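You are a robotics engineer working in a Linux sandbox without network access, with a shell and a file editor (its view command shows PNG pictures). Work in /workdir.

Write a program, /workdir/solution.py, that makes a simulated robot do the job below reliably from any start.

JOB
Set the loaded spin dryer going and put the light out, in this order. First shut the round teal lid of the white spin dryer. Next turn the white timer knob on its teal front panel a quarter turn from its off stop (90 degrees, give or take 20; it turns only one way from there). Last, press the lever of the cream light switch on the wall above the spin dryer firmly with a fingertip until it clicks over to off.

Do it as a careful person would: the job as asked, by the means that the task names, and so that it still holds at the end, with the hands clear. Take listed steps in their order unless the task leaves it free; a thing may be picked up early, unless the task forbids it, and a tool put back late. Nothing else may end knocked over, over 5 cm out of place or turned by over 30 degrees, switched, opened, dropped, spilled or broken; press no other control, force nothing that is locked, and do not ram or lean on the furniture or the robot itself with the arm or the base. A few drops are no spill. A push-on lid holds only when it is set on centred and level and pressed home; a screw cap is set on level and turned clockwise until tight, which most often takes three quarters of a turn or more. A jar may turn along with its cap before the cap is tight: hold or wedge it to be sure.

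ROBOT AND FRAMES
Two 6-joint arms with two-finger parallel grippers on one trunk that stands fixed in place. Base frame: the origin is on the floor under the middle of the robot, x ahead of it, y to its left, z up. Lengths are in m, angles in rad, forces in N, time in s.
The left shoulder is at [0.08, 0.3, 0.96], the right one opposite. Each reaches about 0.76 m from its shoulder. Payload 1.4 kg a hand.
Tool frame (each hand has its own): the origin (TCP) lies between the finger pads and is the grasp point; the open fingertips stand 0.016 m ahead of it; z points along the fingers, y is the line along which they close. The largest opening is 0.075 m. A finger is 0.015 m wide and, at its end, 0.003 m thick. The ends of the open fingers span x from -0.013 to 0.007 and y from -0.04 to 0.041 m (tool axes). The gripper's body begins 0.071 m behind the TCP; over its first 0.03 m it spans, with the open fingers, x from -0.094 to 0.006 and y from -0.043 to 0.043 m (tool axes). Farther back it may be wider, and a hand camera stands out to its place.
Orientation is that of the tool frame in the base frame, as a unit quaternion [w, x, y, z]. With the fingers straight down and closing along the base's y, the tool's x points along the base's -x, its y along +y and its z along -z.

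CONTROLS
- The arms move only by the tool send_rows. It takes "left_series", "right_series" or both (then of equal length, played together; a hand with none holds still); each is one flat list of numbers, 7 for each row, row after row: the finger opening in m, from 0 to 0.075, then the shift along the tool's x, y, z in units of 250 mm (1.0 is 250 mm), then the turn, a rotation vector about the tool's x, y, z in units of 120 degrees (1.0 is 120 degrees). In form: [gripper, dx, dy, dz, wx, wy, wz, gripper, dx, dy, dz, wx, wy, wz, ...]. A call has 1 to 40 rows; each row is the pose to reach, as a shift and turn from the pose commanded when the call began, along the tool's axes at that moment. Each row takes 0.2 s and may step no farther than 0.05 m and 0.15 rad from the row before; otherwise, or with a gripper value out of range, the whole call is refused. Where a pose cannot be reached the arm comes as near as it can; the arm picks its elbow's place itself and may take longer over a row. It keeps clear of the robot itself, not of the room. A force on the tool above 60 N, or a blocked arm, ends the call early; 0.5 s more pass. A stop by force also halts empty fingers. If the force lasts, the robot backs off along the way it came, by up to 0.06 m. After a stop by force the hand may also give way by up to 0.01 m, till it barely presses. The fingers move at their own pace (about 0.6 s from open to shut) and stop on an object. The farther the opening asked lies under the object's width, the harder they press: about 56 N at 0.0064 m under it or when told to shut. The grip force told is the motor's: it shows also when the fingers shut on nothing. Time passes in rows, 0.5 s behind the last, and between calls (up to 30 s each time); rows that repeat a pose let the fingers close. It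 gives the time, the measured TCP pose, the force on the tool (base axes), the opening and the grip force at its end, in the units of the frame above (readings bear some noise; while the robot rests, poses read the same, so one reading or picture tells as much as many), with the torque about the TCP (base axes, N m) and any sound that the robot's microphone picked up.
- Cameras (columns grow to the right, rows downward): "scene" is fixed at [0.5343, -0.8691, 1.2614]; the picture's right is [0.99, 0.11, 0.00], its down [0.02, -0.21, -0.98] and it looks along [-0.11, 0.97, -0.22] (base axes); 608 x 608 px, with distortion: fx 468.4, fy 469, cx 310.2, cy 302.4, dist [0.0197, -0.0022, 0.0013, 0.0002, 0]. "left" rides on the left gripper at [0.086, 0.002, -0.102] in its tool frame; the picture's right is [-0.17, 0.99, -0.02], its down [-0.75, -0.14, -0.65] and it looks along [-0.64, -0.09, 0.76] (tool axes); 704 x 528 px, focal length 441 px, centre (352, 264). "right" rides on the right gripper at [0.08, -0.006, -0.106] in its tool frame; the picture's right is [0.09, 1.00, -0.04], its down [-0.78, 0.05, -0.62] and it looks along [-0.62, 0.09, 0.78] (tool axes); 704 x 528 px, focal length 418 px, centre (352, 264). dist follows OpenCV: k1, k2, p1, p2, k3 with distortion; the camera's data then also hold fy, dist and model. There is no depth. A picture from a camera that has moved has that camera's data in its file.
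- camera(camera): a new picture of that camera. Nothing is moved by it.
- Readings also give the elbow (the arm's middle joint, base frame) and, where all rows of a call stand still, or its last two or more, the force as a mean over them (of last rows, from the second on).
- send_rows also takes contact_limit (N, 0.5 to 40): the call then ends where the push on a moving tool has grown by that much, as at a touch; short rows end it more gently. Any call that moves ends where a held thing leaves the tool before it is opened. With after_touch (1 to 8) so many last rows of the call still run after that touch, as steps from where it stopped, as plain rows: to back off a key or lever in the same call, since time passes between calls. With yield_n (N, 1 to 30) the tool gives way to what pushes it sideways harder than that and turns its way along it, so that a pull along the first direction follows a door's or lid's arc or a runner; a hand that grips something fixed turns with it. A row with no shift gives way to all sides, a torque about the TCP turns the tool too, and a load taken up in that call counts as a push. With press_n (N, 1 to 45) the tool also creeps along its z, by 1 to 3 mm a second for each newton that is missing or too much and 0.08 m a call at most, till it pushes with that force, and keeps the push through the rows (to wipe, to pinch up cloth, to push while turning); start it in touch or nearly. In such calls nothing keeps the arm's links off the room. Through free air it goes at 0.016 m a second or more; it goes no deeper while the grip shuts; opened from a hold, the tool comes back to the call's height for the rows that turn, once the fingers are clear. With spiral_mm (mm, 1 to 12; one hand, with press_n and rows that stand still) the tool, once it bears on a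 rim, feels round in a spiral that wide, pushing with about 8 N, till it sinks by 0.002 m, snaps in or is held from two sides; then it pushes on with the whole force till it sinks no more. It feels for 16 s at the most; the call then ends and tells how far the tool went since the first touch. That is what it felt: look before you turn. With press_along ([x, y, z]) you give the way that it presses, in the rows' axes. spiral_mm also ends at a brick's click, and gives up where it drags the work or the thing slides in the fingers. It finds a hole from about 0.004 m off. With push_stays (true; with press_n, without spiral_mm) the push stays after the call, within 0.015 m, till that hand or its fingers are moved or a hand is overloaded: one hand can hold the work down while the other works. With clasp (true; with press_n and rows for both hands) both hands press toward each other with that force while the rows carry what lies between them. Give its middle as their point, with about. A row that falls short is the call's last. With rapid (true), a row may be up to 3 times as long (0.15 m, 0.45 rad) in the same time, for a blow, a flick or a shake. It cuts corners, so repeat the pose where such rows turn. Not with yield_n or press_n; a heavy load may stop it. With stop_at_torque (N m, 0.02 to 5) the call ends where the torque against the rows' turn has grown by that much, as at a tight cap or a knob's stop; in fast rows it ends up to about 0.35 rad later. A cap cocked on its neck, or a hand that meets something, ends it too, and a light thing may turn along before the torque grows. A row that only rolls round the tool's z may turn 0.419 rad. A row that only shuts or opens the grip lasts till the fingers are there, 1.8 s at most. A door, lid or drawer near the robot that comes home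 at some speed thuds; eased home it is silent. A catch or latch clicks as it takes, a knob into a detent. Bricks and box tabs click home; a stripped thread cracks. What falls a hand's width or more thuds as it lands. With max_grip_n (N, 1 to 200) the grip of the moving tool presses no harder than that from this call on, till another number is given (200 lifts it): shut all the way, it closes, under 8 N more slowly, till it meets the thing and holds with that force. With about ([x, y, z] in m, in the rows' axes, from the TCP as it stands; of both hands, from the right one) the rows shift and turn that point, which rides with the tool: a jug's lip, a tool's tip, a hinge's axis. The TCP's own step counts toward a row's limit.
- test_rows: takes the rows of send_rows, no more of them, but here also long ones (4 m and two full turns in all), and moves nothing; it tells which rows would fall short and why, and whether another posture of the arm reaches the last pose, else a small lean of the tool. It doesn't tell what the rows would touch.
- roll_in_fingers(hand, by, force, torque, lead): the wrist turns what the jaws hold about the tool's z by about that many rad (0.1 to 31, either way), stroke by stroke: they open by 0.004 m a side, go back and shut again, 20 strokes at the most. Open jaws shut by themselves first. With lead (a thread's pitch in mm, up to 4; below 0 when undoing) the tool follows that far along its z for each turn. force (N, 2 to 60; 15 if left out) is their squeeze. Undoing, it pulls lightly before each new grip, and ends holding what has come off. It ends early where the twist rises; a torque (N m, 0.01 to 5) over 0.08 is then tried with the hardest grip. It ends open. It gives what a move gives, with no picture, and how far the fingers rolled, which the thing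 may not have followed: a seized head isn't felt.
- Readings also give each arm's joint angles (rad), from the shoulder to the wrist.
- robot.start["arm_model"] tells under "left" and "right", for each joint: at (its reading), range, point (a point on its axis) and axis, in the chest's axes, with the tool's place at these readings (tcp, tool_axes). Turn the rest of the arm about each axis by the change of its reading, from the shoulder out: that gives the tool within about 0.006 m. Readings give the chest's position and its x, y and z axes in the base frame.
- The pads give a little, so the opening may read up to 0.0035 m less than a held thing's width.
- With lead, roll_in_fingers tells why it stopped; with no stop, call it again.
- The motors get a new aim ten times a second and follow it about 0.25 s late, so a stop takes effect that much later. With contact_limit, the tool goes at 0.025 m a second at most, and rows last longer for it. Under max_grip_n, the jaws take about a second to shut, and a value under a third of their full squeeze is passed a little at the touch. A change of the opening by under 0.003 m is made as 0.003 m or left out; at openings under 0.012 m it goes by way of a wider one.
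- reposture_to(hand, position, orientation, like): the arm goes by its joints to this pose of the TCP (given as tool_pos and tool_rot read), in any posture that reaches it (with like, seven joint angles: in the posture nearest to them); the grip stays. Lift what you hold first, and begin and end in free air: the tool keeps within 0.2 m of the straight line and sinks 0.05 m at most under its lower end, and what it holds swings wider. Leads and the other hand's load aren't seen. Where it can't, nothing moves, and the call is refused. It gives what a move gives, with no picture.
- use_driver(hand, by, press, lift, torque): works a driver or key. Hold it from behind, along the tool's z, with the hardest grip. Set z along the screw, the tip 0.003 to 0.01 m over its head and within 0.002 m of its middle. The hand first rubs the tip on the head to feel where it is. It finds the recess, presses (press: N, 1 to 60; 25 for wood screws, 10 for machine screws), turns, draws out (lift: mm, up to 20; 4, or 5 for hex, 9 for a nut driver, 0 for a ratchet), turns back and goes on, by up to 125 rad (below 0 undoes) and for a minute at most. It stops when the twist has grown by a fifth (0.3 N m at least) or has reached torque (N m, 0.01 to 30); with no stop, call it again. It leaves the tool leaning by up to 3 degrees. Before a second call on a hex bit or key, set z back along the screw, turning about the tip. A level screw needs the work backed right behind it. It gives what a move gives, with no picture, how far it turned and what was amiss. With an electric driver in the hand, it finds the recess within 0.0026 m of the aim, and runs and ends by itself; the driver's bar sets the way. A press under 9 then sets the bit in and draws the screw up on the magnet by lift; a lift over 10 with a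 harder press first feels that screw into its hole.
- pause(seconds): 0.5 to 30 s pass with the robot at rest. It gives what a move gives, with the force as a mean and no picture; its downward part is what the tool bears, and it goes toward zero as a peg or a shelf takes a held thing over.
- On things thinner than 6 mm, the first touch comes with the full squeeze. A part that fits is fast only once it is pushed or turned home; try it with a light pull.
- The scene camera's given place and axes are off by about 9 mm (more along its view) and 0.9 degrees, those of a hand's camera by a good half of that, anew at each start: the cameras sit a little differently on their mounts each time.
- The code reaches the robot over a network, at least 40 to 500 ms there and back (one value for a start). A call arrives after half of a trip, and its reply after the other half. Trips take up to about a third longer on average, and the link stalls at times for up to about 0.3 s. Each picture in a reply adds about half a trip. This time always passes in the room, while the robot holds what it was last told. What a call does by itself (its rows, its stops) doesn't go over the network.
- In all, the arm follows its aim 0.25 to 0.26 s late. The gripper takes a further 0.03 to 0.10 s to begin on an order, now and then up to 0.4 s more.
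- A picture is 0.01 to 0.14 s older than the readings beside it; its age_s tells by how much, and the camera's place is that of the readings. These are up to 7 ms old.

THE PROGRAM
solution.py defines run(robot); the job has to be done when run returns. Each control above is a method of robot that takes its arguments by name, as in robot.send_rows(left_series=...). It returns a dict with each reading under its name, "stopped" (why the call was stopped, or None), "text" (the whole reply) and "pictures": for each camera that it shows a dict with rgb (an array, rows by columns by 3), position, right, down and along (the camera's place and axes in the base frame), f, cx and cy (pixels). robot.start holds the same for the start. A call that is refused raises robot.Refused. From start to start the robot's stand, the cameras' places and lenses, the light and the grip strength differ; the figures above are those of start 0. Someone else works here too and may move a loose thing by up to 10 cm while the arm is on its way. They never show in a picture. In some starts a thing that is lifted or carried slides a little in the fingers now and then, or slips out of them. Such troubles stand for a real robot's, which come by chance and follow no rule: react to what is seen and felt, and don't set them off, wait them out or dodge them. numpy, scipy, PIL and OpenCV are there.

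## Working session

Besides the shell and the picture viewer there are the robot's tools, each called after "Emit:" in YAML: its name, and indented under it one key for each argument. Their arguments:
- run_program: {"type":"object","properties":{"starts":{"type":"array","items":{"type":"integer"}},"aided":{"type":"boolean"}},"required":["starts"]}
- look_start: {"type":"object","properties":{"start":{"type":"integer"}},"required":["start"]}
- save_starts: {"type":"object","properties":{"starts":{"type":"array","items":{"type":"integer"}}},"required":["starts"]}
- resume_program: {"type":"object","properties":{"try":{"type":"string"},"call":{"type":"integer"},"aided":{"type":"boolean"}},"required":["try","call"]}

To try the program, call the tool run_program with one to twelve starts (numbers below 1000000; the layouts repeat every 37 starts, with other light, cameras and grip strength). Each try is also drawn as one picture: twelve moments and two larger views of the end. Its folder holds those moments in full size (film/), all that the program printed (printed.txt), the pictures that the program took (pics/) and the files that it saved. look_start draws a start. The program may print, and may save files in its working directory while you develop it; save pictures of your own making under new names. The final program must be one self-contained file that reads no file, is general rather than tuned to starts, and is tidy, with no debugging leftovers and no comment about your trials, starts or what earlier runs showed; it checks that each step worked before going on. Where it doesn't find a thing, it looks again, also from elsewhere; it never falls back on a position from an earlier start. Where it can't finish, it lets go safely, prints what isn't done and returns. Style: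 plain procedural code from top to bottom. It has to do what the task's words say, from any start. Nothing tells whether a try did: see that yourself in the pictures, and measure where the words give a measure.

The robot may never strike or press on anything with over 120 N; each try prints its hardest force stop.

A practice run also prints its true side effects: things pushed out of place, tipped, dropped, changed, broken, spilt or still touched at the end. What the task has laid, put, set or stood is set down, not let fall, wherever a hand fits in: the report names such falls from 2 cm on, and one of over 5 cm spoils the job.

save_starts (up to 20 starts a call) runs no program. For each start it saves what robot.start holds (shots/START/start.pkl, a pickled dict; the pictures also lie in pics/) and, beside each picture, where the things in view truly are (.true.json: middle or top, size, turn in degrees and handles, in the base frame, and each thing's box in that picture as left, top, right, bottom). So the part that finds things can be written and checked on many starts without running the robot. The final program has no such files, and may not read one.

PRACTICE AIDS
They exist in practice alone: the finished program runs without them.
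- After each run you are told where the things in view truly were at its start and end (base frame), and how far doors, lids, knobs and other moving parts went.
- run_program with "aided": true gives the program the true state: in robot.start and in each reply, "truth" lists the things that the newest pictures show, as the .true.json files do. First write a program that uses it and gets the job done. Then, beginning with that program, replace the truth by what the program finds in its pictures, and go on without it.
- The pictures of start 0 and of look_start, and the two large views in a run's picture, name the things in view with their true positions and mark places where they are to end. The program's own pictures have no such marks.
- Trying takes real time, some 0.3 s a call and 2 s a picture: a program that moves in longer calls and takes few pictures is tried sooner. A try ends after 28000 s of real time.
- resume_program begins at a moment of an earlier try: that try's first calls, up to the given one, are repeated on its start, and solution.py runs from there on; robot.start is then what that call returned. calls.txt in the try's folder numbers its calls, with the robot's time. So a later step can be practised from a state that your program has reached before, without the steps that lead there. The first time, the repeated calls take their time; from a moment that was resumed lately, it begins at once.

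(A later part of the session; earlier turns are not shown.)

View /workdir/tmp/m0.png

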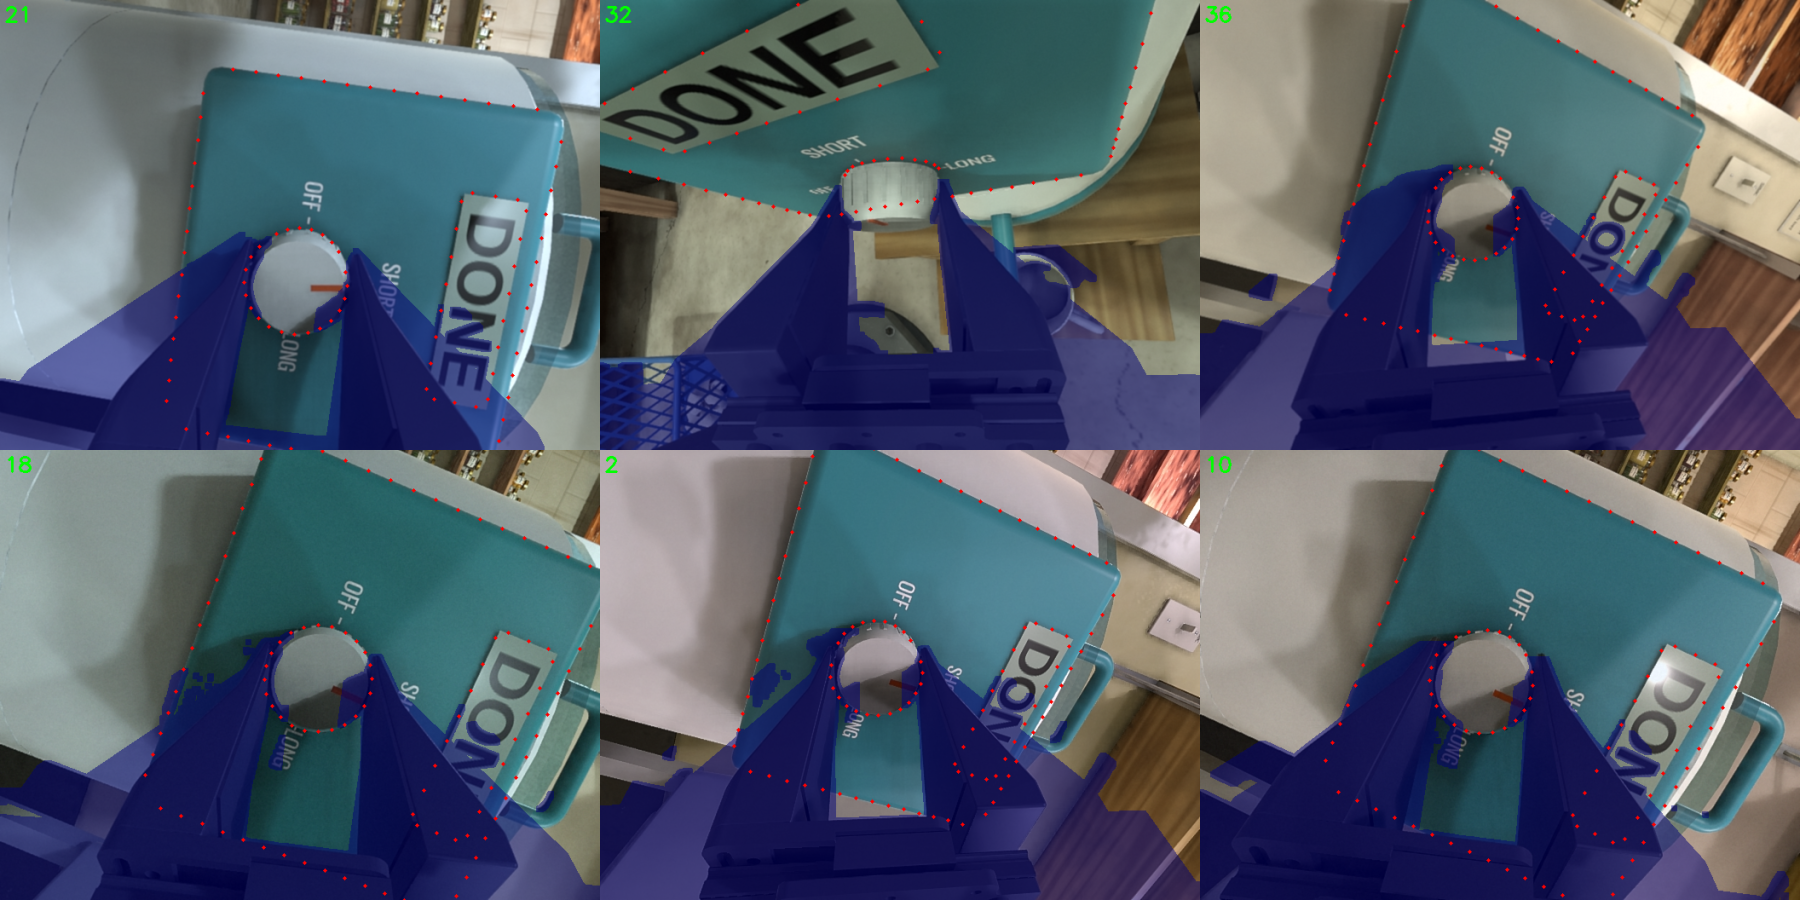

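```bash
cd /workdir && cat src/a_head.py src/b_move.py
```

```text
"""Shuts the spin dryer's lid, turns its timer a quarter turn and switches the light off.

The outlines of the dryer and of the switch are fitted to every picture. One running estimate holds
their places together with the errors of the cameras and of the arms' joint readings.

Work is planned in the dryer frame: its origin is the foot of the knob, x points into the dryer and
toward the wall behind it, y to the left and z up.
"""
import cv2
import numpy as np
from scipy.spatial.transform import Rotation

X, Y, Z = np.eye(3)
HANDS = ("left", "right")

# The arms; their joints are swing, shoulder, elbow, wrist pitch, wrist yaw and roll.
FOOT = {"left": np.array([0.06, 0.3, 0.96]), "right": np.array([0.06, -0.3, 0.96])}
SHOULDER, UPPER, FORE, FORE_BEND, WRIST = 0.02, 0.264, 0.2523, 0.240, 0.074
HAND_Z, HAND_X = 0.1665, 0.044
LOW = np.array([-2.58, -1.0, 0.42, -1.536, -1.45, -2.059])
HIGH = np.array([2.58, 2.059, 3.054, 1.536, 1.45, 2.059])
TUCKED = np.array([-0.6, 2.2, 1.0, 0.0, 0.0])

# The hand, in tool axes.
OPEN, SHUT = 0.075, 0.0
FINGERTIP = np.array([0.0, 0.0, 0.016])
PADS = np.array([-0.003, 0.0, 0.007])
LENS = np.array([0.083, 0.0, -0.104])
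FINGER_EDGE = np.array([(0.004, 0.017, -0.034), (0.004, 0.0075, -0.010), (0.004, 0.003, 0.016),
                        (0.004, 0.0, 0.016), (-0.005, 0.0, 0.016), (-0.018, 0.0, 0.001)])
FINGER_HULL = np.array([(0.003, 0.0, 0.016), (0.003, 0.003, 0.016), (0.006, 0.04, -0.055), (-0.05, 0.0, -0.03),
                        (-0.094, 0.0, -0.05), (0.006, 0.0, -0.07), (0.006, 0.04, -0.07)])

# The shape of the dryer. The lid's own frame runs from the hinge to its front, left and out of its top.
PANEL_HALF, PANEL_LOW, PANEL_HIGH, PANEL_ROUND = 0.083, -0.053, 0.0995, 0.006
WINDOW_HALF, WINDOW_LOW, WINDOW_HIGH, WINDOW_THICK = 0.0448, 0.0618, 0.0879, 0.0014
KNOB_R, KNOB_FLANK, KNOB_HEIGHT, MARK_R = 0.0197, 0.0188, 0.0205, 0.0115
DRUM_X, DRUM_R, DRUM_TOP, SKIRT_Z = 0.195, 0.17, 0.125, -0.274
RIM_R, MOUTH_R, BASKET_R, BASKET_TOP = 0.16, 0.1493, 0.119, 0.105
HINGE = np.array([0.36, 0.0, 0.145])
LID_MID, LID_R, LID_UNDER, LID_OVER = 0.165, 0.1633, -0.018, -0.009
LID_ANGLES = np.radians(np.arange(0.0, 89.0, 1.5))
WALL_X = 0.413

# The shape of the switch, from the middle of its plate's face.
PLATE_HALF, PLATE_HIGH, PLATE_THICK = 0.035, 0.0575, 0.005
SCREW_Z, SCREW_R = 0.035, 0.003
LEVER_LENGTH, LEVER_HALF, LEVER_THICK, LEVER_THROW = 0.021, 0.006, 0.007, np.radians(18)

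# The parts of the running estimate, and how far each may be off before anything has been seen.
DRYER, SWITCH = slice(0, 4), slice(4, 7)
CAMERA_ERROR = {"scene": slice(7, 13), "left": slice(13, 19), "right": slice(19, 25)}
JOINT_ERROR = {"left": slice(25, 31), "right": slice(31, 37)}
SPREAD = np.r_[[0.3] * 4, 0.008, 0.3, 0.3, [0.006] * 3, [0.01] * 3, ([0.003] * 3 + [0.007] * 3) * 2,
               np.radians([1.5, 1.5, 1.5, 3.0, 2.0, 2.5] * 2)]


# Geometry

def unit(v):
    return v / np.linalg.norm(v, axis=-1, keepdims=True)


def dot(a, b):
    return (a * b).sum(-1)


def times(amount, vector):
    return np.asarray(amount)[..., None] * vector


def turn(vectors):
    """Rotation matrices for rotation vectors."""
    return Rotation.from_rotvec(np.reshape(vectors, (-1, 3))).as_matrix().reshape(np.shape(vectors) + (3,))


def pointing(z):
    """Tool axes with the fingers along z and the camera's side as low as it can be."""
    y = unit(np.cross(z, -Z))
    return np.stack([np.cross(y, unit(z)), y, unit(z)], -1)


def grid(*ranges):
    return [values.ravel() for values in np.meshgrid(*ranges, indexing="ij")]


def ring(count):
    """Outward and tangent directions round the z axis."""
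    angle = (np.arange(count) + 0.5) * 2 * np.pi / count
    outward = times(np.cos(angle), X) + times(np.sin(angle), Y)
    return outward, np.cross(Z, outward)


def lid_axes(angle):
    """The lid's axes in the dryer frame; the matrix is its own inverse."""
    return turn(times(angle, Y)) * (-1, 1, 1)


def dryer_frame(estimate):
    return estimate[DRYER][:3], turn(estimate[DRYER][3] * Z)


def forward(hand, q):
    """The tool's place and axes at joint angles q, and points along the arm."""
    out = times(np.cos(q[..., 0]), X) + times(np.sin(q[..., 0]), Y)
    side = np.cross(Z, out)
    leans = (q[..., 1], q[..., 1] + q[..., 2] - FORE_BEND, q[..., 1] + q[..., 2] + q[..., 3])
    upper, fore, link = (times(np.sin(lean), out) + times(np.cos(lean), Z) for lean in leans)
    shoulder = FOOT[hand] + SHOULDER * out
    elbow = shoulder + UPPER * upper
    knuckle = elbow + FORE * fore
    wrist = knuckle + WRIST * link
    z = times(np.cos(q[..., 4]), link) + times(np.sin(q[..., 4]), side)
    unrolled = np.cross(side, link)
    x = times(np.cos(q[..., 5]), unrolled) + times(np.sin(q[..., 5]), np.cross(z, unrolled))
    arm = [*np.linspace(shoulder, elbow, 4)[:3], *np.linspace(elbow, knuckle, 5), wrist - 0.06 * unrolled]
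    return wrist + HAND_Z * z + HAND_X * x, np.stack([x, np.cross(z, x), z], -1), np.stack(arm, -2)


def inverse(hand, pos, rot):
    """Joint angles for tool poses; what is out of reach comes out with the elbow past its limit."""
    x, z = rot[..., 0], rot[..., 2]
    wrist = pos - HAND_Z * z - HAND_X * x - FOOT[hand]
    out = unit(wrist * (1, 1, 0))
    side = np.cross(Z, out)
    pitch = (np.arctan2(dot(z, out), z[..., 2]) + 1.0) % (2 * np.pi) - 1.0
    far = dot(wrist, out) - SHOULDER - WRIST * np.sin(pitch)
    high = wrist[..., 2] - WRIST * np.cos(pitch)
    bend = np.arccos(np.clip((far ** 2 + high ** 2 - UPPER ** 2 - FORE ** 2) / (2 * UPPER * FORE), -1, 1))
    shoulder = np.arctan2(far, high) - np.arctan2(FORE * np.sin(bend), UPPER + FORE * np.cos(bend))
    elbow = bend + FORE_BEND
    unrolled = np.cross(side, times(np.sin(pitch), out) + times(np.cos(pitch), Z))
    return np.stack([np.arctan2(out[..., 1], out[..., 0]), shoulder, elbow, pitch - shoulder - elbow,
                     np.arcsin(np.clip(dot(z, side), -1, 1)),
                     np.arctan2(dot(x, np.cross(z, unrolled)), dot(x, unrolled))], -1)


# Keeping clear

def hand_balls(gap):
    """Balls that cover the hand, as x, y, z and radius in tool axes, from the fingertips back."""
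    y = gap / 2
    side = [(-0.003, y + 0.002, 0.010, 0.006), (-0.025, y + 0.004, -0.012, 0.006), (0, y + 0.008, -0.02, 0.007),
            (-0.05, y + 0.008, -0.037, 0.008), (-0.088, y + 0.018, -0.055, 0.008), (0, y + 0.03, -0.06, 0.01),
            (-0.04, y + 0.03, -0.06, 0.01), (-0.088, 0.036, -0.08, 0.01), (0, 0.036, -0.08, 0.01)]
    middle = [(0.092, 0, -0.112, 0.025), (0.04, 0, -0.12, 0.012), (-0.044, 0, -0.11, 0.03), (-0.044, 0, -0.165, 0.03)]
    return np.array([(a, sign * b, c, radius) for a, b, c, radius in side for sign in (-1, 1)] + middle)


def arm_balls(hand, q, gap):
    pos, rot, arm = forward(hand, q)
    balls = hand_balls(gap)
    centres = pos[..., None, :] + balls[:, :3] @ np.swapaxes(rot, -1, -2)
    return np.concatenate([centres, arm[..., 2:, :]], -2), np.r_[balls[:, 3], [0.04] * 7], arm[..., :3, :]


def box_distance(p, low, high):
    d = np.maximum(np.asarray(low) - p, p - np.asarray(high))
    return np.linalg.norm(np.maximum(d, 0), axis=-1) + np.minimum(d.max(-1), 0)


def can_distance(p, middle, radius, low, high):
    radial = np.hypot(p[..., 0] - middle, p[..., 1]) - radius
    axial = np.maximum(low - p[..., 2], p[..., 2] - high)
    return np.hypot(np.maximum(radial, 0), np.maximum(axial, 0)) + np.minimum(np.maximum(radial, axial), 0)


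def clearance(job, hand, q, gap, lid=None, touching=False):
    """The arm's least distance from the robot and the room; when touching, the fingers' ends do not count."""
    centres, radii, upper_arm = arm_balls(hand, q, gap)
    other = HANDS[hand == "left"]
    other_arm = arm_balls(other, posture(job, other), SHUT)[0][[0, 8, 18, 20, -6, -4, -2, -1]]
    origin, axes = dryer_frame(job["estimate"])
    p = (centres - origin) @ axes
    on_lid = (p - HINGE) @ lid_axes(job["lid"] if lid is None else lid)
    own_arm = np.linalg.norm(centres[..., None, :] - upper_arm[..., None, :, :], axis=-1).min(-1) - 0.02
    room = np.min([
        np.where(radii < 0.04, own_arm, 1.0),
        np.linalg.norm(centres[..., None, :] - other_arm, axis=-1).min(-1) - 0.06,
        box_distance(centres, (-0.14, -0.45, 0.80), (0.16, 0.45, 0.88)),  # the bar that bears the arms
        box_distance(centres, (-0.12, -0.09, 0.0), (0.09, 0.09, 0.88)),  # the trunk
        box_distance(centres, (-0.12, -0.05, 0.88), (0.09, 0.05, 1.7)),  # the mast
        WALL_X - p[..., 0],
        box_distance(p, (WALL_X - 0.02, 0.21, -1), (1, 0.30, 2)),  # the door frame
        box_distance(p, (0.2, -1, 0.58), (1, 0.065, 1.2)),  # the shelf
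        box_distance(p, (0.33, 0.0, 0.49), (1, 0.05, 0.6)),  # its bracket
        box_distance(p, (-0.18, -1, -1), (1, -0.27, 0.22)),  # the sink
        can_distance(p, DRUM_X, DRUM_R, -1, DRUM_TOP),
        box_distance(p, (0, -PANEL_HALF, PANEL_LOW), (0.08, PANEL_HALF, PANEL_HIGH)),
        can_distance(on_lid, LID_MID, LID_R, LID_UNDER, 0.002),
        box_distance(on_lid, (0.288, -0.042, 0), (0.302, 0.042, 0.034)),  # the lid's handle
    ], 0) - radii
    return room[..., 6 if touching else 0:].min(-1)


def joint_room(job, hand, q):
    """How far the joints are from their limits, both as they truly stand and as they read."""
    both = np.stack([q, q - job["estimate"][JOINT_ERROR[hand]]])
    return np.minimum(both - LOW, HIGH - both).min((0, -1))


def joints_for(job, hand, pos, rot):
    """True joint angles for tool poses in the dryer frame."""
    origin, axes = dryer_frame(job["estimate"])
    return inverse(hand, origin + pos @ axes.T, axes @ rot)


def choose(job, pos, rot, gap, dislike, lid=None):
    """The hand and the best of several tool paths (paths by steps, dryer frame), or None if none can be done."""
    best, best_score = None, -np.inf
    for hand in HANDS:
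        q = joints_for(job, hand, pos, rot)
        ease = joint_room(job, hand, q).min(-1) / 0.2
        able = np.flatnonzero(ease > 0)
        if len(able):
            ease = np.minimum(ease[able], clearance(job, hand, q[able], gap, lid, touching=True).min(-1) / 0.02)
            score = np.where(ease > 0, np.minimum(ease, 1) - dislike.ravel()[able], -np.inf)
            if score.max() > best_score:
                best_score, k = score.max(), able[score.argmax()]
                best = hand, pos[k], rot[k]
    return best


# Moving

def read_pose(reading, hand):
    w, x, y, z = reading[hand + "_tool_rot"]
    return np.array(reading[hand + "_tool_pos"]), Rotation.from_quat([x, y, z, w]).as_matrix()


def posture(job, hand):
    """The arm's true joint angles."""
    return inverse(hand, *read_pose(job["reading"], hand)) + job["estimate"][JOINT_ERROR[hand]]


def tool_place(job, hand):
    """Where the tool truly is, in the dryer frame."""
    origin, axes = dryer_frame(job["estimate"])
    return (forward(hand, posture(job, hand))[0] + job["estimate"][CAMERA_ERROR[hand]][:3] - origin) @ axes


def anchor(job, hand):
    """Commands the arm to where it stands, so that the pose from which rows count is known."""
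    pos, rot = read_pose(job["reading"], hand)
    x, y, z, w = Rotation.from_matrix(rot).as_quat().tolist()
    job["reading"] = job["robot"].reposture_to(hand=hand, position=pos.tolist(), orientation=[w, x, y, z],
                                               like=job["reading"][hand + "_joint angles"])
    job["aim"][hand] = inverse(hand, pos, rot)


def play(job, hand, aims, gap, pace=1.0, **options):
    """Sends rows that lead the arm through commanded joint angles."""
    steps = [job["aim"][hand]]
    for aim in aims:
        pos, rot, _ = forward(hand, np.linspace(steps[-1], aim, 11))
        shift = np.linalg.norm(np.diff(pos, axis=0), axis=1).max()
        twist = Rotation.from_matrix(np.swapaxes(rot[:-1], 1, 2) @ rot[1:]).magnitude().max()
        count = max(10 * shift / 0.035, 10 * twist / 0.12, abs(aim - steps[-1]).max() / 0.15) / pace
        steps.extend(np.linspace(steps[-1], aim, int(count) + 2)[1:])
    for first in range(1, len(steps), 24):
        part = np.array(steps[first - 1:first + 24])
        pos, rot, _ = forward(hand, part)
        rows = np.c_[np.full(len(part), gap), (pos - pos[0]) @ rot[0] / 0.25,
                     Rotation.from_matrix(rot[0].T @ rot).as_rotvec() / np.radians(120)][1:]
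        job["reading"] = job["robot"].send_rows(**{hand + "_series": rows.ravel().tolist()}, **options)
        job["aim"][hand] = part[-1]
        stopped = job["reading"]["stopped"]
        if stopped:
            anchor(job, hand)
            raise RuntimeError(f"the {hand} arm was stopped ({stopped})")


def follow(job, hand, pos, rot, gap, pace=0.4, **options):
    """Leads the tool through poses in the dryer frame."""
    origin, axes = dryer_frame(job["estimate"])
    q = joints_for(job, hand, pos - job["estimate"][CAMERA_ERROR[hand]][:3] @ axes, rot)
    play(job, hand, np.atleast_2d(q - job["estimate"][JOINT_ERROR[hand]]), gap, pace, **options)


def settle(job, hand, pos, rot, gap, lead):
    """Goes to a pose and makes up for what friction leaves; gives the lead that the command needs for that."""
    follow(job, hand, pos + lead, rot, gap)
    for _ in range(4):
        miss = pos - tool_place(job, hand)
        if np.linalg.norm(miss) < 0.002 or np.linalg.norm(lead + miss) > 0.025:
            break
        lead = lead + 0.8 * miss
        follow(job, hand, pos + lead, rot, gap)
    return lead


def set_fingers(job, hand, gap, squeeze=30):
    play(job, hand, [job["aim"][hand]] * 3, gap, max_grip_n=squeeze)


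def travel(job, hand, goal, gap):
    """Takes the arm through free air to true joint angles, bending the way round whatever is in it."""
    here = posture(job, hand)
    width = max(gap, job["reading"][hand + "_finger_gap"])
    needed = min(0.04, clearance(job, hand, np.array([here, goal]), width).min() - 0.003)
    way = np.linspace(here, goal, 4)
    random = np.random.default_rng(0)
    for scatter in (0.0, 0.6, 0.4, 0.3, 0.2, 0.8, 0.4, 0.2, 0.1):
        ways = np.repeat(way[None], 100 if scatter else 1, 0)
        ways[1:, 1:3] += random.normal(size=ways[1:, 1:3].shape) * random.uniform(0, scatter, (len(ways) - 1, 1, 1))
        ways[1:, 1:3] = np.clip(ways[1:, 1:3], LOW + 0.15, HIGH - 0.15)
        q = np.linspace(ways[:, :-1], ways[:, 1:], 12)
        room = clearance(job, hand, q, width)
        wrist_out = np.linalg.norm((forward(hand, q)[2][..., -2, :] - FOOT[hand])[..., :2], axis=-1)
        room = np.minimum(room, wrist_out - 0.03)
        lengths = np.linalg.norm(np.diff(ways, axis=1), axis=-1)
        cost = (lengths * (1 + 100 * np.maximum(0.05 - room, 0).mean(0))).sum(-1)
        least = room.min((0, 2))
        best = (cost + 300 * np.maximum(needed - least, 0)).argmin()
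        way = ways[best]
        if least[best] >= needed and scatter < 0.35:
            break
    if least[best] < min(needed, 0.015):
        raise RuntimeError(f"the {hand} arm has no clear way")
    play(job, hand, way[1:] - job["estimate"][JOINT_ERROR[hand]], gap)
    if np.linalg.norm(forward(hand, goal)[0] - forward(hand, posture(job, hand))[0]) > 0.035:
        anchor(job, hand)
        raise RuntimeError(f"the {hand} arm did not arrive")


def tuck(job, hand):
    """Draws the arm in, with its camera toward the dryer."""
    origin, axes = dryer_frame(job["estimate"])
    toward = origin + 0.12 * axes[:, 0] - FOOT[hand]
    travel(job, hand, np.r_[np.arctan2(toward[1], toward[0]), TUCKED], OPEN)


def viewpoints(job, hand, target, nearest, farthest):
    """Free postures from which the hand's camera has a point above its fingers, and the directions to them."""
    random = np.random.default_rng(0)
    away = unit(random.normal(size=(6000, 3)))
    lens = target + times(random.uniform(nearest, farthest, len(away)), away)
    rot = pointing(-away) @ turn(times(random.uniform(-0.8, 0.8, len(away)), Z)) @ turn(0.45 * Y)
    q = joints_for(job, hand, lens - rot @ LENS, rot)
    able = joint_room(job, hand, q) > 0.2
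    able &= np.linalg.norm((forward(hand, q)[2][:, -2] - FOOT[hand])[:, :2], axis=-1) > 0.1
    able[able] = clearance(job, hand, q[able], OPEN) > 0.06
    return q[able], away[able]
```

```bash
cd /workdir && cat src/c_see.py
```

```text
# Pictures

def project(view, points):
    d = (points - view["position"]) @ view["axes"]
    depth = np.maximum(d[..., 2], 0.35 * np.linalg.norm(d, axis=-1))
    x, y = d[..., 0] / depth, d[..., 1] / depth
    k1, k2, p1, p2, k3 = view.get("dist", np.zeros(5))
    r2 = np.minimum(x * x + y * y, 1.5)
    gain = 1 + r2 * (k1 + r2 * (k2 + r2 * k3))
    u = x * gain + 2 * p1 * x * y + p2 * (r2 + 2 * x * x)
    v = y * gain + p1 * (r2 + 2 * y * y) + 2 * p2 * x * y
    return np.stack([view["f"] * u + view["cx"], view.get("fy", view["f"]) * v + view["cy"]], -1) - 0.5


def sample(image, pixels):
    flat = pixels.reshape(-1, 2).astype(np.float32)
    values = cv2.remap(image, np.resize(flat, (len(flat) // 1024 + 1, 1024, 2)), None, cv2.INTER_LINEAR)
    return values.reshape(-1, *image.shape[2:])[:len(flat)].reshape(pixels.shape[:-1] + image.shape[2:])


def moved(view, error):
    """The view with its camera shifted and turned."""
    return dict(view, position=view["position"] + error[:3], axes=turn(error[3:]) @ view["axes"])


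def seen_from(view, origin, axes):
    """The view with its camera's place given in another frame."""
    return dict(view, position=(view["position"] - origin) @ axes, axes=axes.T @ view["axes"])


def make_view(name, picture, reading):
    """A picture with its colour maps and a mask of what the hand leaves free. A hand's camera is put in tool axes."""
    rgb = cv2.GaussianBlur(np.asarray(picture["rgb"], np.float32), (0, 0), 0.8) + 12
    view = dict(picture, name=name, position=np.asarray(picture["position"], float),
                axes=np.stack([picture["right"], picture["down"], picture["along"]], -1), log=np.log(rgb),
                teal=np.log((rgb[..., 1] + rgb[..., 2]) / (2 * rgb[..., 0])), free=np.ones(rgb.shape[:2], np.float32))
    if name == "scene":
        return view
    view = seen_from(view, *read_pose(reading, name))
    finger = FINGER_HULL + reading[name + "_finger_gap"] / 2 * Y
    rail = np.stack(grid([0.006], [-0.07, 0.07], [-0.062, -0.1]), -1)
    hand = np.zeros(rgb.shape[:2], np.uint8)
    for shape in (finger, finger * (1, -1, 1), rail):
        cv2.fillConvexPoly(hand, cv2.convexHull(project(view, shape).astype(np.int32)), 1)
    black = (rgb.max(-1) < 85) & (view["teal"] < 0.45)
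    hand = cv2.erode(hand, np.ones((15, 15))) | (cv2.dilate(hand, np.ones((45, 45))) & black)
    return dict(view, free=1 - cv2.dilate(hand, np.ones((7, 7))).astype(np.float32),
                joints=inverse(name, *read_pose(reading, name)))


def placed(view, estimate):
    """The view with its camera where the estimate has it, in the dryer frame."""
    name = view["name"]
    if name != "scene":
        pos, rot, _ = forward(name, view["joints"] + estimate[JOINT_ERROR[name]])
        view = dict(view, position=pos + rot @ view["position"], axes=rot @ view["axes"])
    return seen_from(moved(view, estimate[CAMERA_ERROR[name]]), *dryer_frame(estimate))


# Outlines: lists of edges, each with its kind, its points, its tangents and the directions across it

def edge(kind, points, tangent, across, keep=True):
    keep = np.broadcast_to(keep, len(points))
    return (kind, *(np.broadcast_to(v, points.shape)[keep] for v in (points, tangent, across)))


def rectangle(half, low, high, inset, spacing):
    """The sides of an upright rectangle, as points, tangent and outward direction."""
    sides = []
    for outward, distance, tangent, first, last in ((Y, half, Z, low, high), (-Y, half, Z, low, high),
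                                                    (Z, high, Y, -half, half), (-Z, -low, Y, -half, half)):
        along = np.linspace(first + inset, last - inset, max(3, round((last - first) / spacing)))
        sides.append((distance * outward + times(along, tangent), tangent, outward))
    return sides


def finger_outline(eye):
    edges = []
    for side in (-1, 1):
        corners = (FINGER_EDGE + OPEN / 2 * Y) * (1, side, 1)
        for a, b, outward in zip(corners, corners[1:], (side * Y, side * Y, Z, -side * Y, -side * Y)):
            edges.append(edge("black", a + times(np.linspace(0.2, 0.8, 6), b - a), unit(b - a), outward))
    return edges


def panel_outline(eye):
    edges = []
    for p, tangent, outward in rectangle(PANEL_HALF, PANEL_LOW, PANEL_HIGH, 0.012, 0.011):
        if (eye - p[0]) @ outward > 0:
            p[:, 0] = DRUM_X - np.sqrt(DRUM_R ** 2 - p[:, 1] ** 2)
            edges.append(edge("teal", p, tangent, X, dot(eye - p, (p - DRUM_X * X) * (1, 1, 0)) > 0))
        elif eye[0] < 0:
            p += PANEL_ROUND * (X - outward)
            normal = unit(np.cross(eye - p, tangent))
            normal = times(np.sign(normal @ outward), normal)
            edges.append(edge("teal", p + PANEL_ROUND * normal, tangent, normal))
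    for p, tangent, outward in rectangle(WINDOW_HALF, WINDOW_LOW, WINDOW_HIGH, 0.004, 0.011):
        edges.append(edge("teal", p - WINDOW_THICK * X, tangent, -outward, -eye[0] > 1.3 * eye @ eye))
    outward, tangent = (v[:, [2, 0, 1]] for v in ring(24))
    near_side = outward @ eye > KNOB_R
    edges.append(edge("teal", KNOB_R * outward - times(~near_side, KNOB_FLANK * X), tangent, -outward,
                      unit(eye)[0] < np.where(near_side, -0.15, -0.5)))
    return edges


def dryer_outline(eye):
    edges = panel_outline(eye)
    axis = DRUM_X * X
    level = (eye - axis) * (1, 1, 0)
    for sign in (-1, 1):
        outward = turn(sign * Z * np.arccos(min(DRUM_R / np.linalg.norm(level), 1))) @ unit(level)
        p = axis + DRUM_R * outward + times(np.linspace(SKIRT_Z + 0.02, DRUM_TOP - 0.02, 18), Z)
        edges.append(edge("plain", p, Z, outward, (p[:, 2] < PANEL_LOW - 0.1) | (outward[0] > -0.6)))
    outward, tangent = ring(48)
    facing = dot(unit(eye - axis - DRUM_R * outward), outward)
    edges.append(edge("teal", axis + DRUM_R * outward + SKIRT_Z * Z, tangent, Z, facing > 0.15))
    if eye[2] > DRUM_TOP + 0.2 * np.linalg.norm(level):
        edges.append(edge("plain", axis + RIM_R * outward + DRUM_TOP * Z, tangent, outward, facing < -0.5))
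        edges.append(edge("plain", axis + MOUTH_R * outward + DRUM_TOP * Z, tangent, outward, facing > 0))
        p = axis + BASKET_R * outward + BASKET_TOP * Z
        at_mouth = p + (eye - p) * (DRUM_TOP - BASKET_TOP) / (eye[2] - BASKET_TOP) - axis
        in_sight = np.hypot(at_mouth[:, 0], at_mouth[:, 1]) < MOUTH_R - 0.01
        edges.append(edge("plain", p, tangent, outward, in_sight & (facing < -0.3)))
    return edges


def lid_rim(eye, angle):
    axes = lid_axes(angle)
    eye = (eye - HINGE) @ axes
    outward, tangent = ring(48)
    p = LID_MID * X + LID_R * outward
    flank = dot(eye - p, outward) > 0
    over = flank == (eye[2] < LID_OVER)
    p[:, 2] = np.where(over, LID_OVER, LID_UNDER)
    return edge("tinted", HINGE + p @ axes, tangent @ axes, np.where(over[:, None], Z, -Z) @ axes,
                flank | (abs(eye[2] - LID_OVER) > 0.02))


# Fitting outlines to pictures

def edge_in_picture(view, points, tangents, across):
    """The pixels of an edge and its normals there."""
    pixels = project(view, points)
    normals = unit(project(view, points + 0.001 * tangents) - pixels + 1e-12)[:, ::-1] * (1, -1)
    return pixels, times(np.sign(dot(normals, project(view, points + 0.001 * across) - pixels)), normals)


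def edge_strength(view, kind, pixels, normals, reach):
    """How much the picture looks like an edge of this kind, pixel by pixel along the normals, and what is in view."""
    across = np.arange(-reach - 2.0, reach + 3.0)[:, None, None] * normals[:, None, None]
    along = np.array([-2.0, 0.0, 2.0])[:, None] * (normals[:, ::-1] * (1, -1))[:, None, None]
    bleed = 0.6 * normals if kind == "teal" else 0
    spots = (pixels - bleed)[:, None, None] + across + along
    free = sample(view["free"], spots).min(2) > 0.99
    profile = sample(view["teal" if kind in ("teal", "tinted") else "log"], spots).mean(2)
    step = profile[:, 2:] - profile[:, :-2]
    if kind == "plain":
        strength = np.linalg.norm(step, axis=-1) / 0.25
    elif kind == "black":
        strength = step.mean(-1) / 0.2
    else:
        strength = -step / (0.25 if kind == "teal" else 0.1)
    return np.maximum(strength, 0) * (free[:, 2:] & free[:, :-2]), free[:, reach + 2]


def match_edges(view, outline, reach):
    """Points of the outline with the picture's nearest edges and their normals, and how many points are in view."""
    matches, in_view = [], 0
    offsets = np.arange(-reach, reach + 1.0)
    for kind, points, tangents, across in outline(view["position"]):
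        pixels, normals = edge_in_picture(view, points, tangents, across)
        strength, visible = edge_strength(view, kind, pixels, normals, reach)
        before, at, after = strength[:, :-2], strength[:, 1:-1], strength[:, 2:]
        score = np.minimum(at, 1 + 0.1 * at) * (at >= before) * (at > after) * np.exp(-0.5 * (offsets / reach) ** 2)
        peak = np.arange(len(points)), score.argmax(1)
        fine = 0.5 * (before - after)[peak] / np.minimum((before - 2 * at + after)[peak], -1e-6)
        seen = pixels + times(offsets[peak[1]] + np.clip(fine, -1, 1), normals)
        found = visible & (score[peak] > 0) & (at[peak] > 0.35)
        matches.append(np.c_[points, seen, normals][found])
        in_view += visible.sum()
    return (*np.split(np.concatenate(matches), [3, 5], axis=1), in_view)


def fit(view_for, outline, guess, prior, covariance, reaches):
    """Finds the numbers for which view_for lays the outline on the picture's edges, weighed against a prior.

    Gives the count of points that fit, their share of those in view, the numbers and their covariance.
    """
    values, known = guess, np.linalg.inv(covariance)
    for reach in reaches:
        points, seen, normals, in_view = match_edges(view_for(values), outline, reach)
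        misfit, *nudged = [dot(project(view_for(v), points) - seen, normals)
                           for v in (values, *(values + 1e-5 * np.eye(len(values))))]
        slope = (np.array(nudged) - misfit) / 1e-5
        for _ in range(3):
            weight = 1 / ((1 + (2 * misfit / reach) ** 2) * (1.5 + reach / 2)) ** 2
            information = known + (slope * weight) @ slope.T
            change = -np.linalg.solve(information, slope @ (weight * misfit) + known @ (values - prior))
            values, misfit = values + change, misfit + change @ slope
    view = view_for(values)
    millimetre = 0.001 * view["f"] / np.linalg.norm(points - view["position"], axis=-1)
    count = (abs(misfit) < np.maximum(1.8, millimetre)).sum()
    return count, count / max(in_view, 1), values, np.linalg.inv(information)


def mount_error(view, mean_picture):
    """How a hand's camera sits off its given place, told by the open fingers in the mean of its pictures."""
    view = dict(view, log=mean_picture, free=np.ones_like(view["free"]))
    sideways = np.linspace(-0.012, 0.012, 25)
    shifts = np.stack(grid(sideways, sideways, np.linspace(-0.015, 0.015, 11)), -1) @ view["axes"].T
    score = 0
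    for _, points, tangents, across in finger_outline(view["position"]):
        normals = edge_in_picture(view, points, tangents, across)[1]
        pixels = project(view, points - shifts[:, None])
        contrast = sample(mean_picture, pixels + 3 * normals) - sample(mean_picture, pixels - 3 * normals)
        score = score + np.clip(contrast.mean(-1), -0.5, 0.5).sum(-1)
    guess = np.r_[shifts[score.argmax()], 0, 0, 0]
    return fit(lambda error: moved(view, error), finger_outline, guess, np.zeros(6), 0.005 ** 2 * np.eye(6),
               (6, 4, 3))[2]


def take_view(job, name):
    job["reading"] = job["robot"].pause(seconds=0.5)
    view = make_view(name, job["robot"].camera(camera=name)["pictures"][name], job["reading"])
    if name == "scene":
        return view
    pictures = job["finger pictures"][name]
    if len(pictures) < 5 and job["reading"][name + "_finger_gap"] > OPEN - 0.001:
        pictures.append(view["log"])
        job["mount"][name] = mount_error(view, np.mean(pictures, 0))
    forget(job, CAMERA_ERROR[name])
    return moved(view, job["mount"][name])


def forget(job, part):
    job["estimate"][part] = 0
    job["covariance"][part] = job["covariance"][:, part] = 0
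    job["covariance"][part, part] = np.diag(SPREAD[part] ** 2)


def accept(job, fits, least_count, least_share):
    """Makes the best of some fits the running estimate, if it is a good one."""
    count, share, estimate, covariance = max(fits, key=lambda f: f[0] * f[1], default=(0, 0, None, None))
    if count < least_count or share < least_share:
        return False
    job.update(estimate=estimate, covariance=covariance)
    return True


# Finding the dryer

def dryer_patches():
    """Points on the teal panel, on the white drum and in the dark basket."""
    y, z = grid(np.linspace(-0.07, 0.07, 6), np.linspace(-0.037, 0.095, 6))
    bare = (np.hypot(y, z) > 0.035) & ((abs(y) > 0.05) | (abs(z - 0.073) > 0.016))
    teal = (0.003 * X + times(y, Y) + times(z, Z))[bare]
    angle, z = np.c_[grid(np.radians(np.arange(-60, 61, 15)), [-0.2, -0.14, 0.125]),
                     grid(np.radians([-52, 52]), [-0.08, -0.03, 0.02, 0.07])]
    wall = np.stack([DRUM_X - RIM_R * np.cos(angle), RIM_R * np.sin(angle), z], -1)
    white = np.r_[wall, (DRUM_X, 0, DRUM_TOP) + 0.152 * ring(20)[0]]
    dark = (DRUM_X, 0, BASKET_TOP) + np.r_[0.03 * ring(4)[0], 0.075 * ring(12)[0]]
    return teal, white, dark


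def patch_maps(view):
    """How well each pixel suits each of the dryer's patches."""
    grey = view["log"].mean(-1)
    teal = np.clip((view["teal"] - 0.3) / 0.25, 0, 1)
    light = np.clip((grey - np.median(grey[view["free"] > 0]) + 0.55) / 0.5, 0, 1)
    maps = 2 * teal - 0.6, 1.3 * ((1 - teal) * light - teal - 0.5), 0.7 * ((1 - teal) * (1 - light) - 0.4)
    return [cv2.GaussianBlur(m * view["free"], (0, 0), 2) for m in maps]


def dryer_guesses(view):
    """Likely places and headings of the dryer, for a view whose camera is given in the base frame."""
    rows, columns = np.nonzero((view["teal"] * view["free"])[::7, ::7] > 0.42)
    pixels = 7 * np.c_[columns, rows][::len(rows) // 400 + 1]
    rays = unit(np.c_[(pixels - (view["cx"], view["cy"])) / view["f"], np.ones(len(pixels))]) @ view["axes"].T
    spots = (view["position"] + times(np.geomspace(0.25, 3.2, 50), rays[:, None])).reshape(-1, 3) - 0.03 * Z
    spots = spots[(np.hypot(spots[:, 0], spots[:, 1]) < 1.0) & (abs(spots[:, 2] - 0.7) < 0.25)]
    maps, found = patch_maps(view), []
    for heading in np.radians(np.arange(-180, 180, 8)):
        axes = turn(heading * Z)
        facing = spots[unit((spots - view["position"]) * (1, 1, 0)) @ axes[:, 0] > 0.2]
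        if len(facing):
            score = sum(sample(m, project(view, facing[:, None] + p @ axes.T)).mean(-1)
                        for m, p in zip(maps, dryer_patches()))
            found.append((score.max(), facing[score.argmax()], heading))
    return [np.r_[spot + nearer * (view["position"] - spot), heading]
            for _, spot, heading in sorted(found, key=lambda f: -f[0])[:3] for nearer in (0.0, 0.08, 0.16)]


def aligned(view, estimate):
    """The estimate with the camera turned so that the dryer's patches lie best on the picture."""
    here = placed(view, estimate)
    spins = np.stack(grid(*[np.radians(np.arange(-10, 11))] * 2, [0]), -1) @ here["axes"].T
    score = sum(sample(m, project(here, here["position"] + (p - here["position"]) @ turn(spins))).mean(-1)
                for m, p in zip(patch_maps(view), dryer_patches()))
    guess = estimate.copy()
    guess[CAMERA_ERROR[view["name"]]][3:] += dryer_frame(estimate)[1] @ spins[(score - 3 * dot(spins, spins)).argmax()]
    return guess


def spot_dryer(job, view):
    """Seeks the dryer anywhere in a picture."""
    forget(job, DRYER)
    fits = []
    for pose in dryer_guesses(placed(view, job["estimate"])):
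        guess = job["estimate"].copy()
        guess[DRYER] = pose
        fits.append(fit(lambda e: placed(view, e), dryer_outline, guess, guess, job["covariance"],
                        (14, 12, 9, 7, 5, 4, 3)))
    return accept(job, fits, 90, 0.8)


def track_dryer(job, view, outline=dryer_outline):
    """Refines the estimate with a picture of the dryer where it is expected."""
    fits = [fit(lambda e: placed(view, e), outline, guess, job["estimate"], job["covariance"], reaches)
            for guess in (job["estimate"], aligned(view, job["estimate"]))
            for reaches in ((24, 16, 10, 7, 5, 4), (10, 7, 5, 4))]
    return accept(job, fits, 40, 0.65)


def lid_votes(job, view):
    """For each angle of the lid, the share of its rim that the picture shows there."""
    view = placed(view, job["estimate"])
    votes = []
    for angle in LID_ANGLES:
        kind, *rim = lid_rim(view["position"], angle)
        strength = edge_strength(view, kind, *edge_in_picture(view, *rim), 2)[0].max(1)
        votes.append(np.clip((strength - 0.2) / 0.6, 0, 1).sum() / 48)
    return np.array(votes)


def find_dryer(job):
    """Seeks the dryer with the scene camera, and then with each tucked hand swung from side to side."""
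    for hand in HANDS:
        anchor(job, hand)
        play(job, hand, [np.r_[job["aim"][hand][0], TUCKED]], OPEN)
    if spot_dryer(job, take_view(job, "scene")):
        return
    for hand, inward in (("right", 1), ("left", -1)):
        for swing in (0.5, 1.0, 0.0, -0.5):
            play(job, hand, [np.r_[inward * swing, TUCKED]], OPEN)
            if spot_dryer(job, take_view(job, hand)):
                return
    raise RuntimeError("the spin dryer is not to be seen")


def read_lid(job):
    """Measures the lid's angle with all three cameras, with the arms out of the way."""
    votes = 0
    for hand in HANDS:
        tuck(job, hand)
    for name in ("scene", *HANDS):
        view = take_view(job, name)
        if track_dryer(job, view) or name == "scene":
            votes = votes + lid_votes(job, view)
    if votes.max() < 0.3:
        raise RuntimeError("the lid is not to be seen")
    job["lid"] = LID_ANGLES[votes.argmax()]


def survey(job, hand):
    """Looks at the dryer in unlike postures, which tells the errors of the arm's joint readings."""
    postures, directions = viewpoints(job, hand, np.array([0.1, 0.0, 0.08]), 0.34, 0.6)
    postures = postures[(directions[:, 0] < -0.45) & (directions[:, 2] > 0.25)]
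    used, good = [posture(job, hand)], 0
    while good < 2 and len(used) <= min(5, len(postures)):
        novelty = np.linalg.norm(postures[:, None] - np.array(used), axis=-1).min(1)
        used.append(postures[novelty.argmax()])
        travel(job, hand, used[-1], OPEN)
        good += track_dryer(job, take_view(job, hand))
    tuck(job, hand)
```

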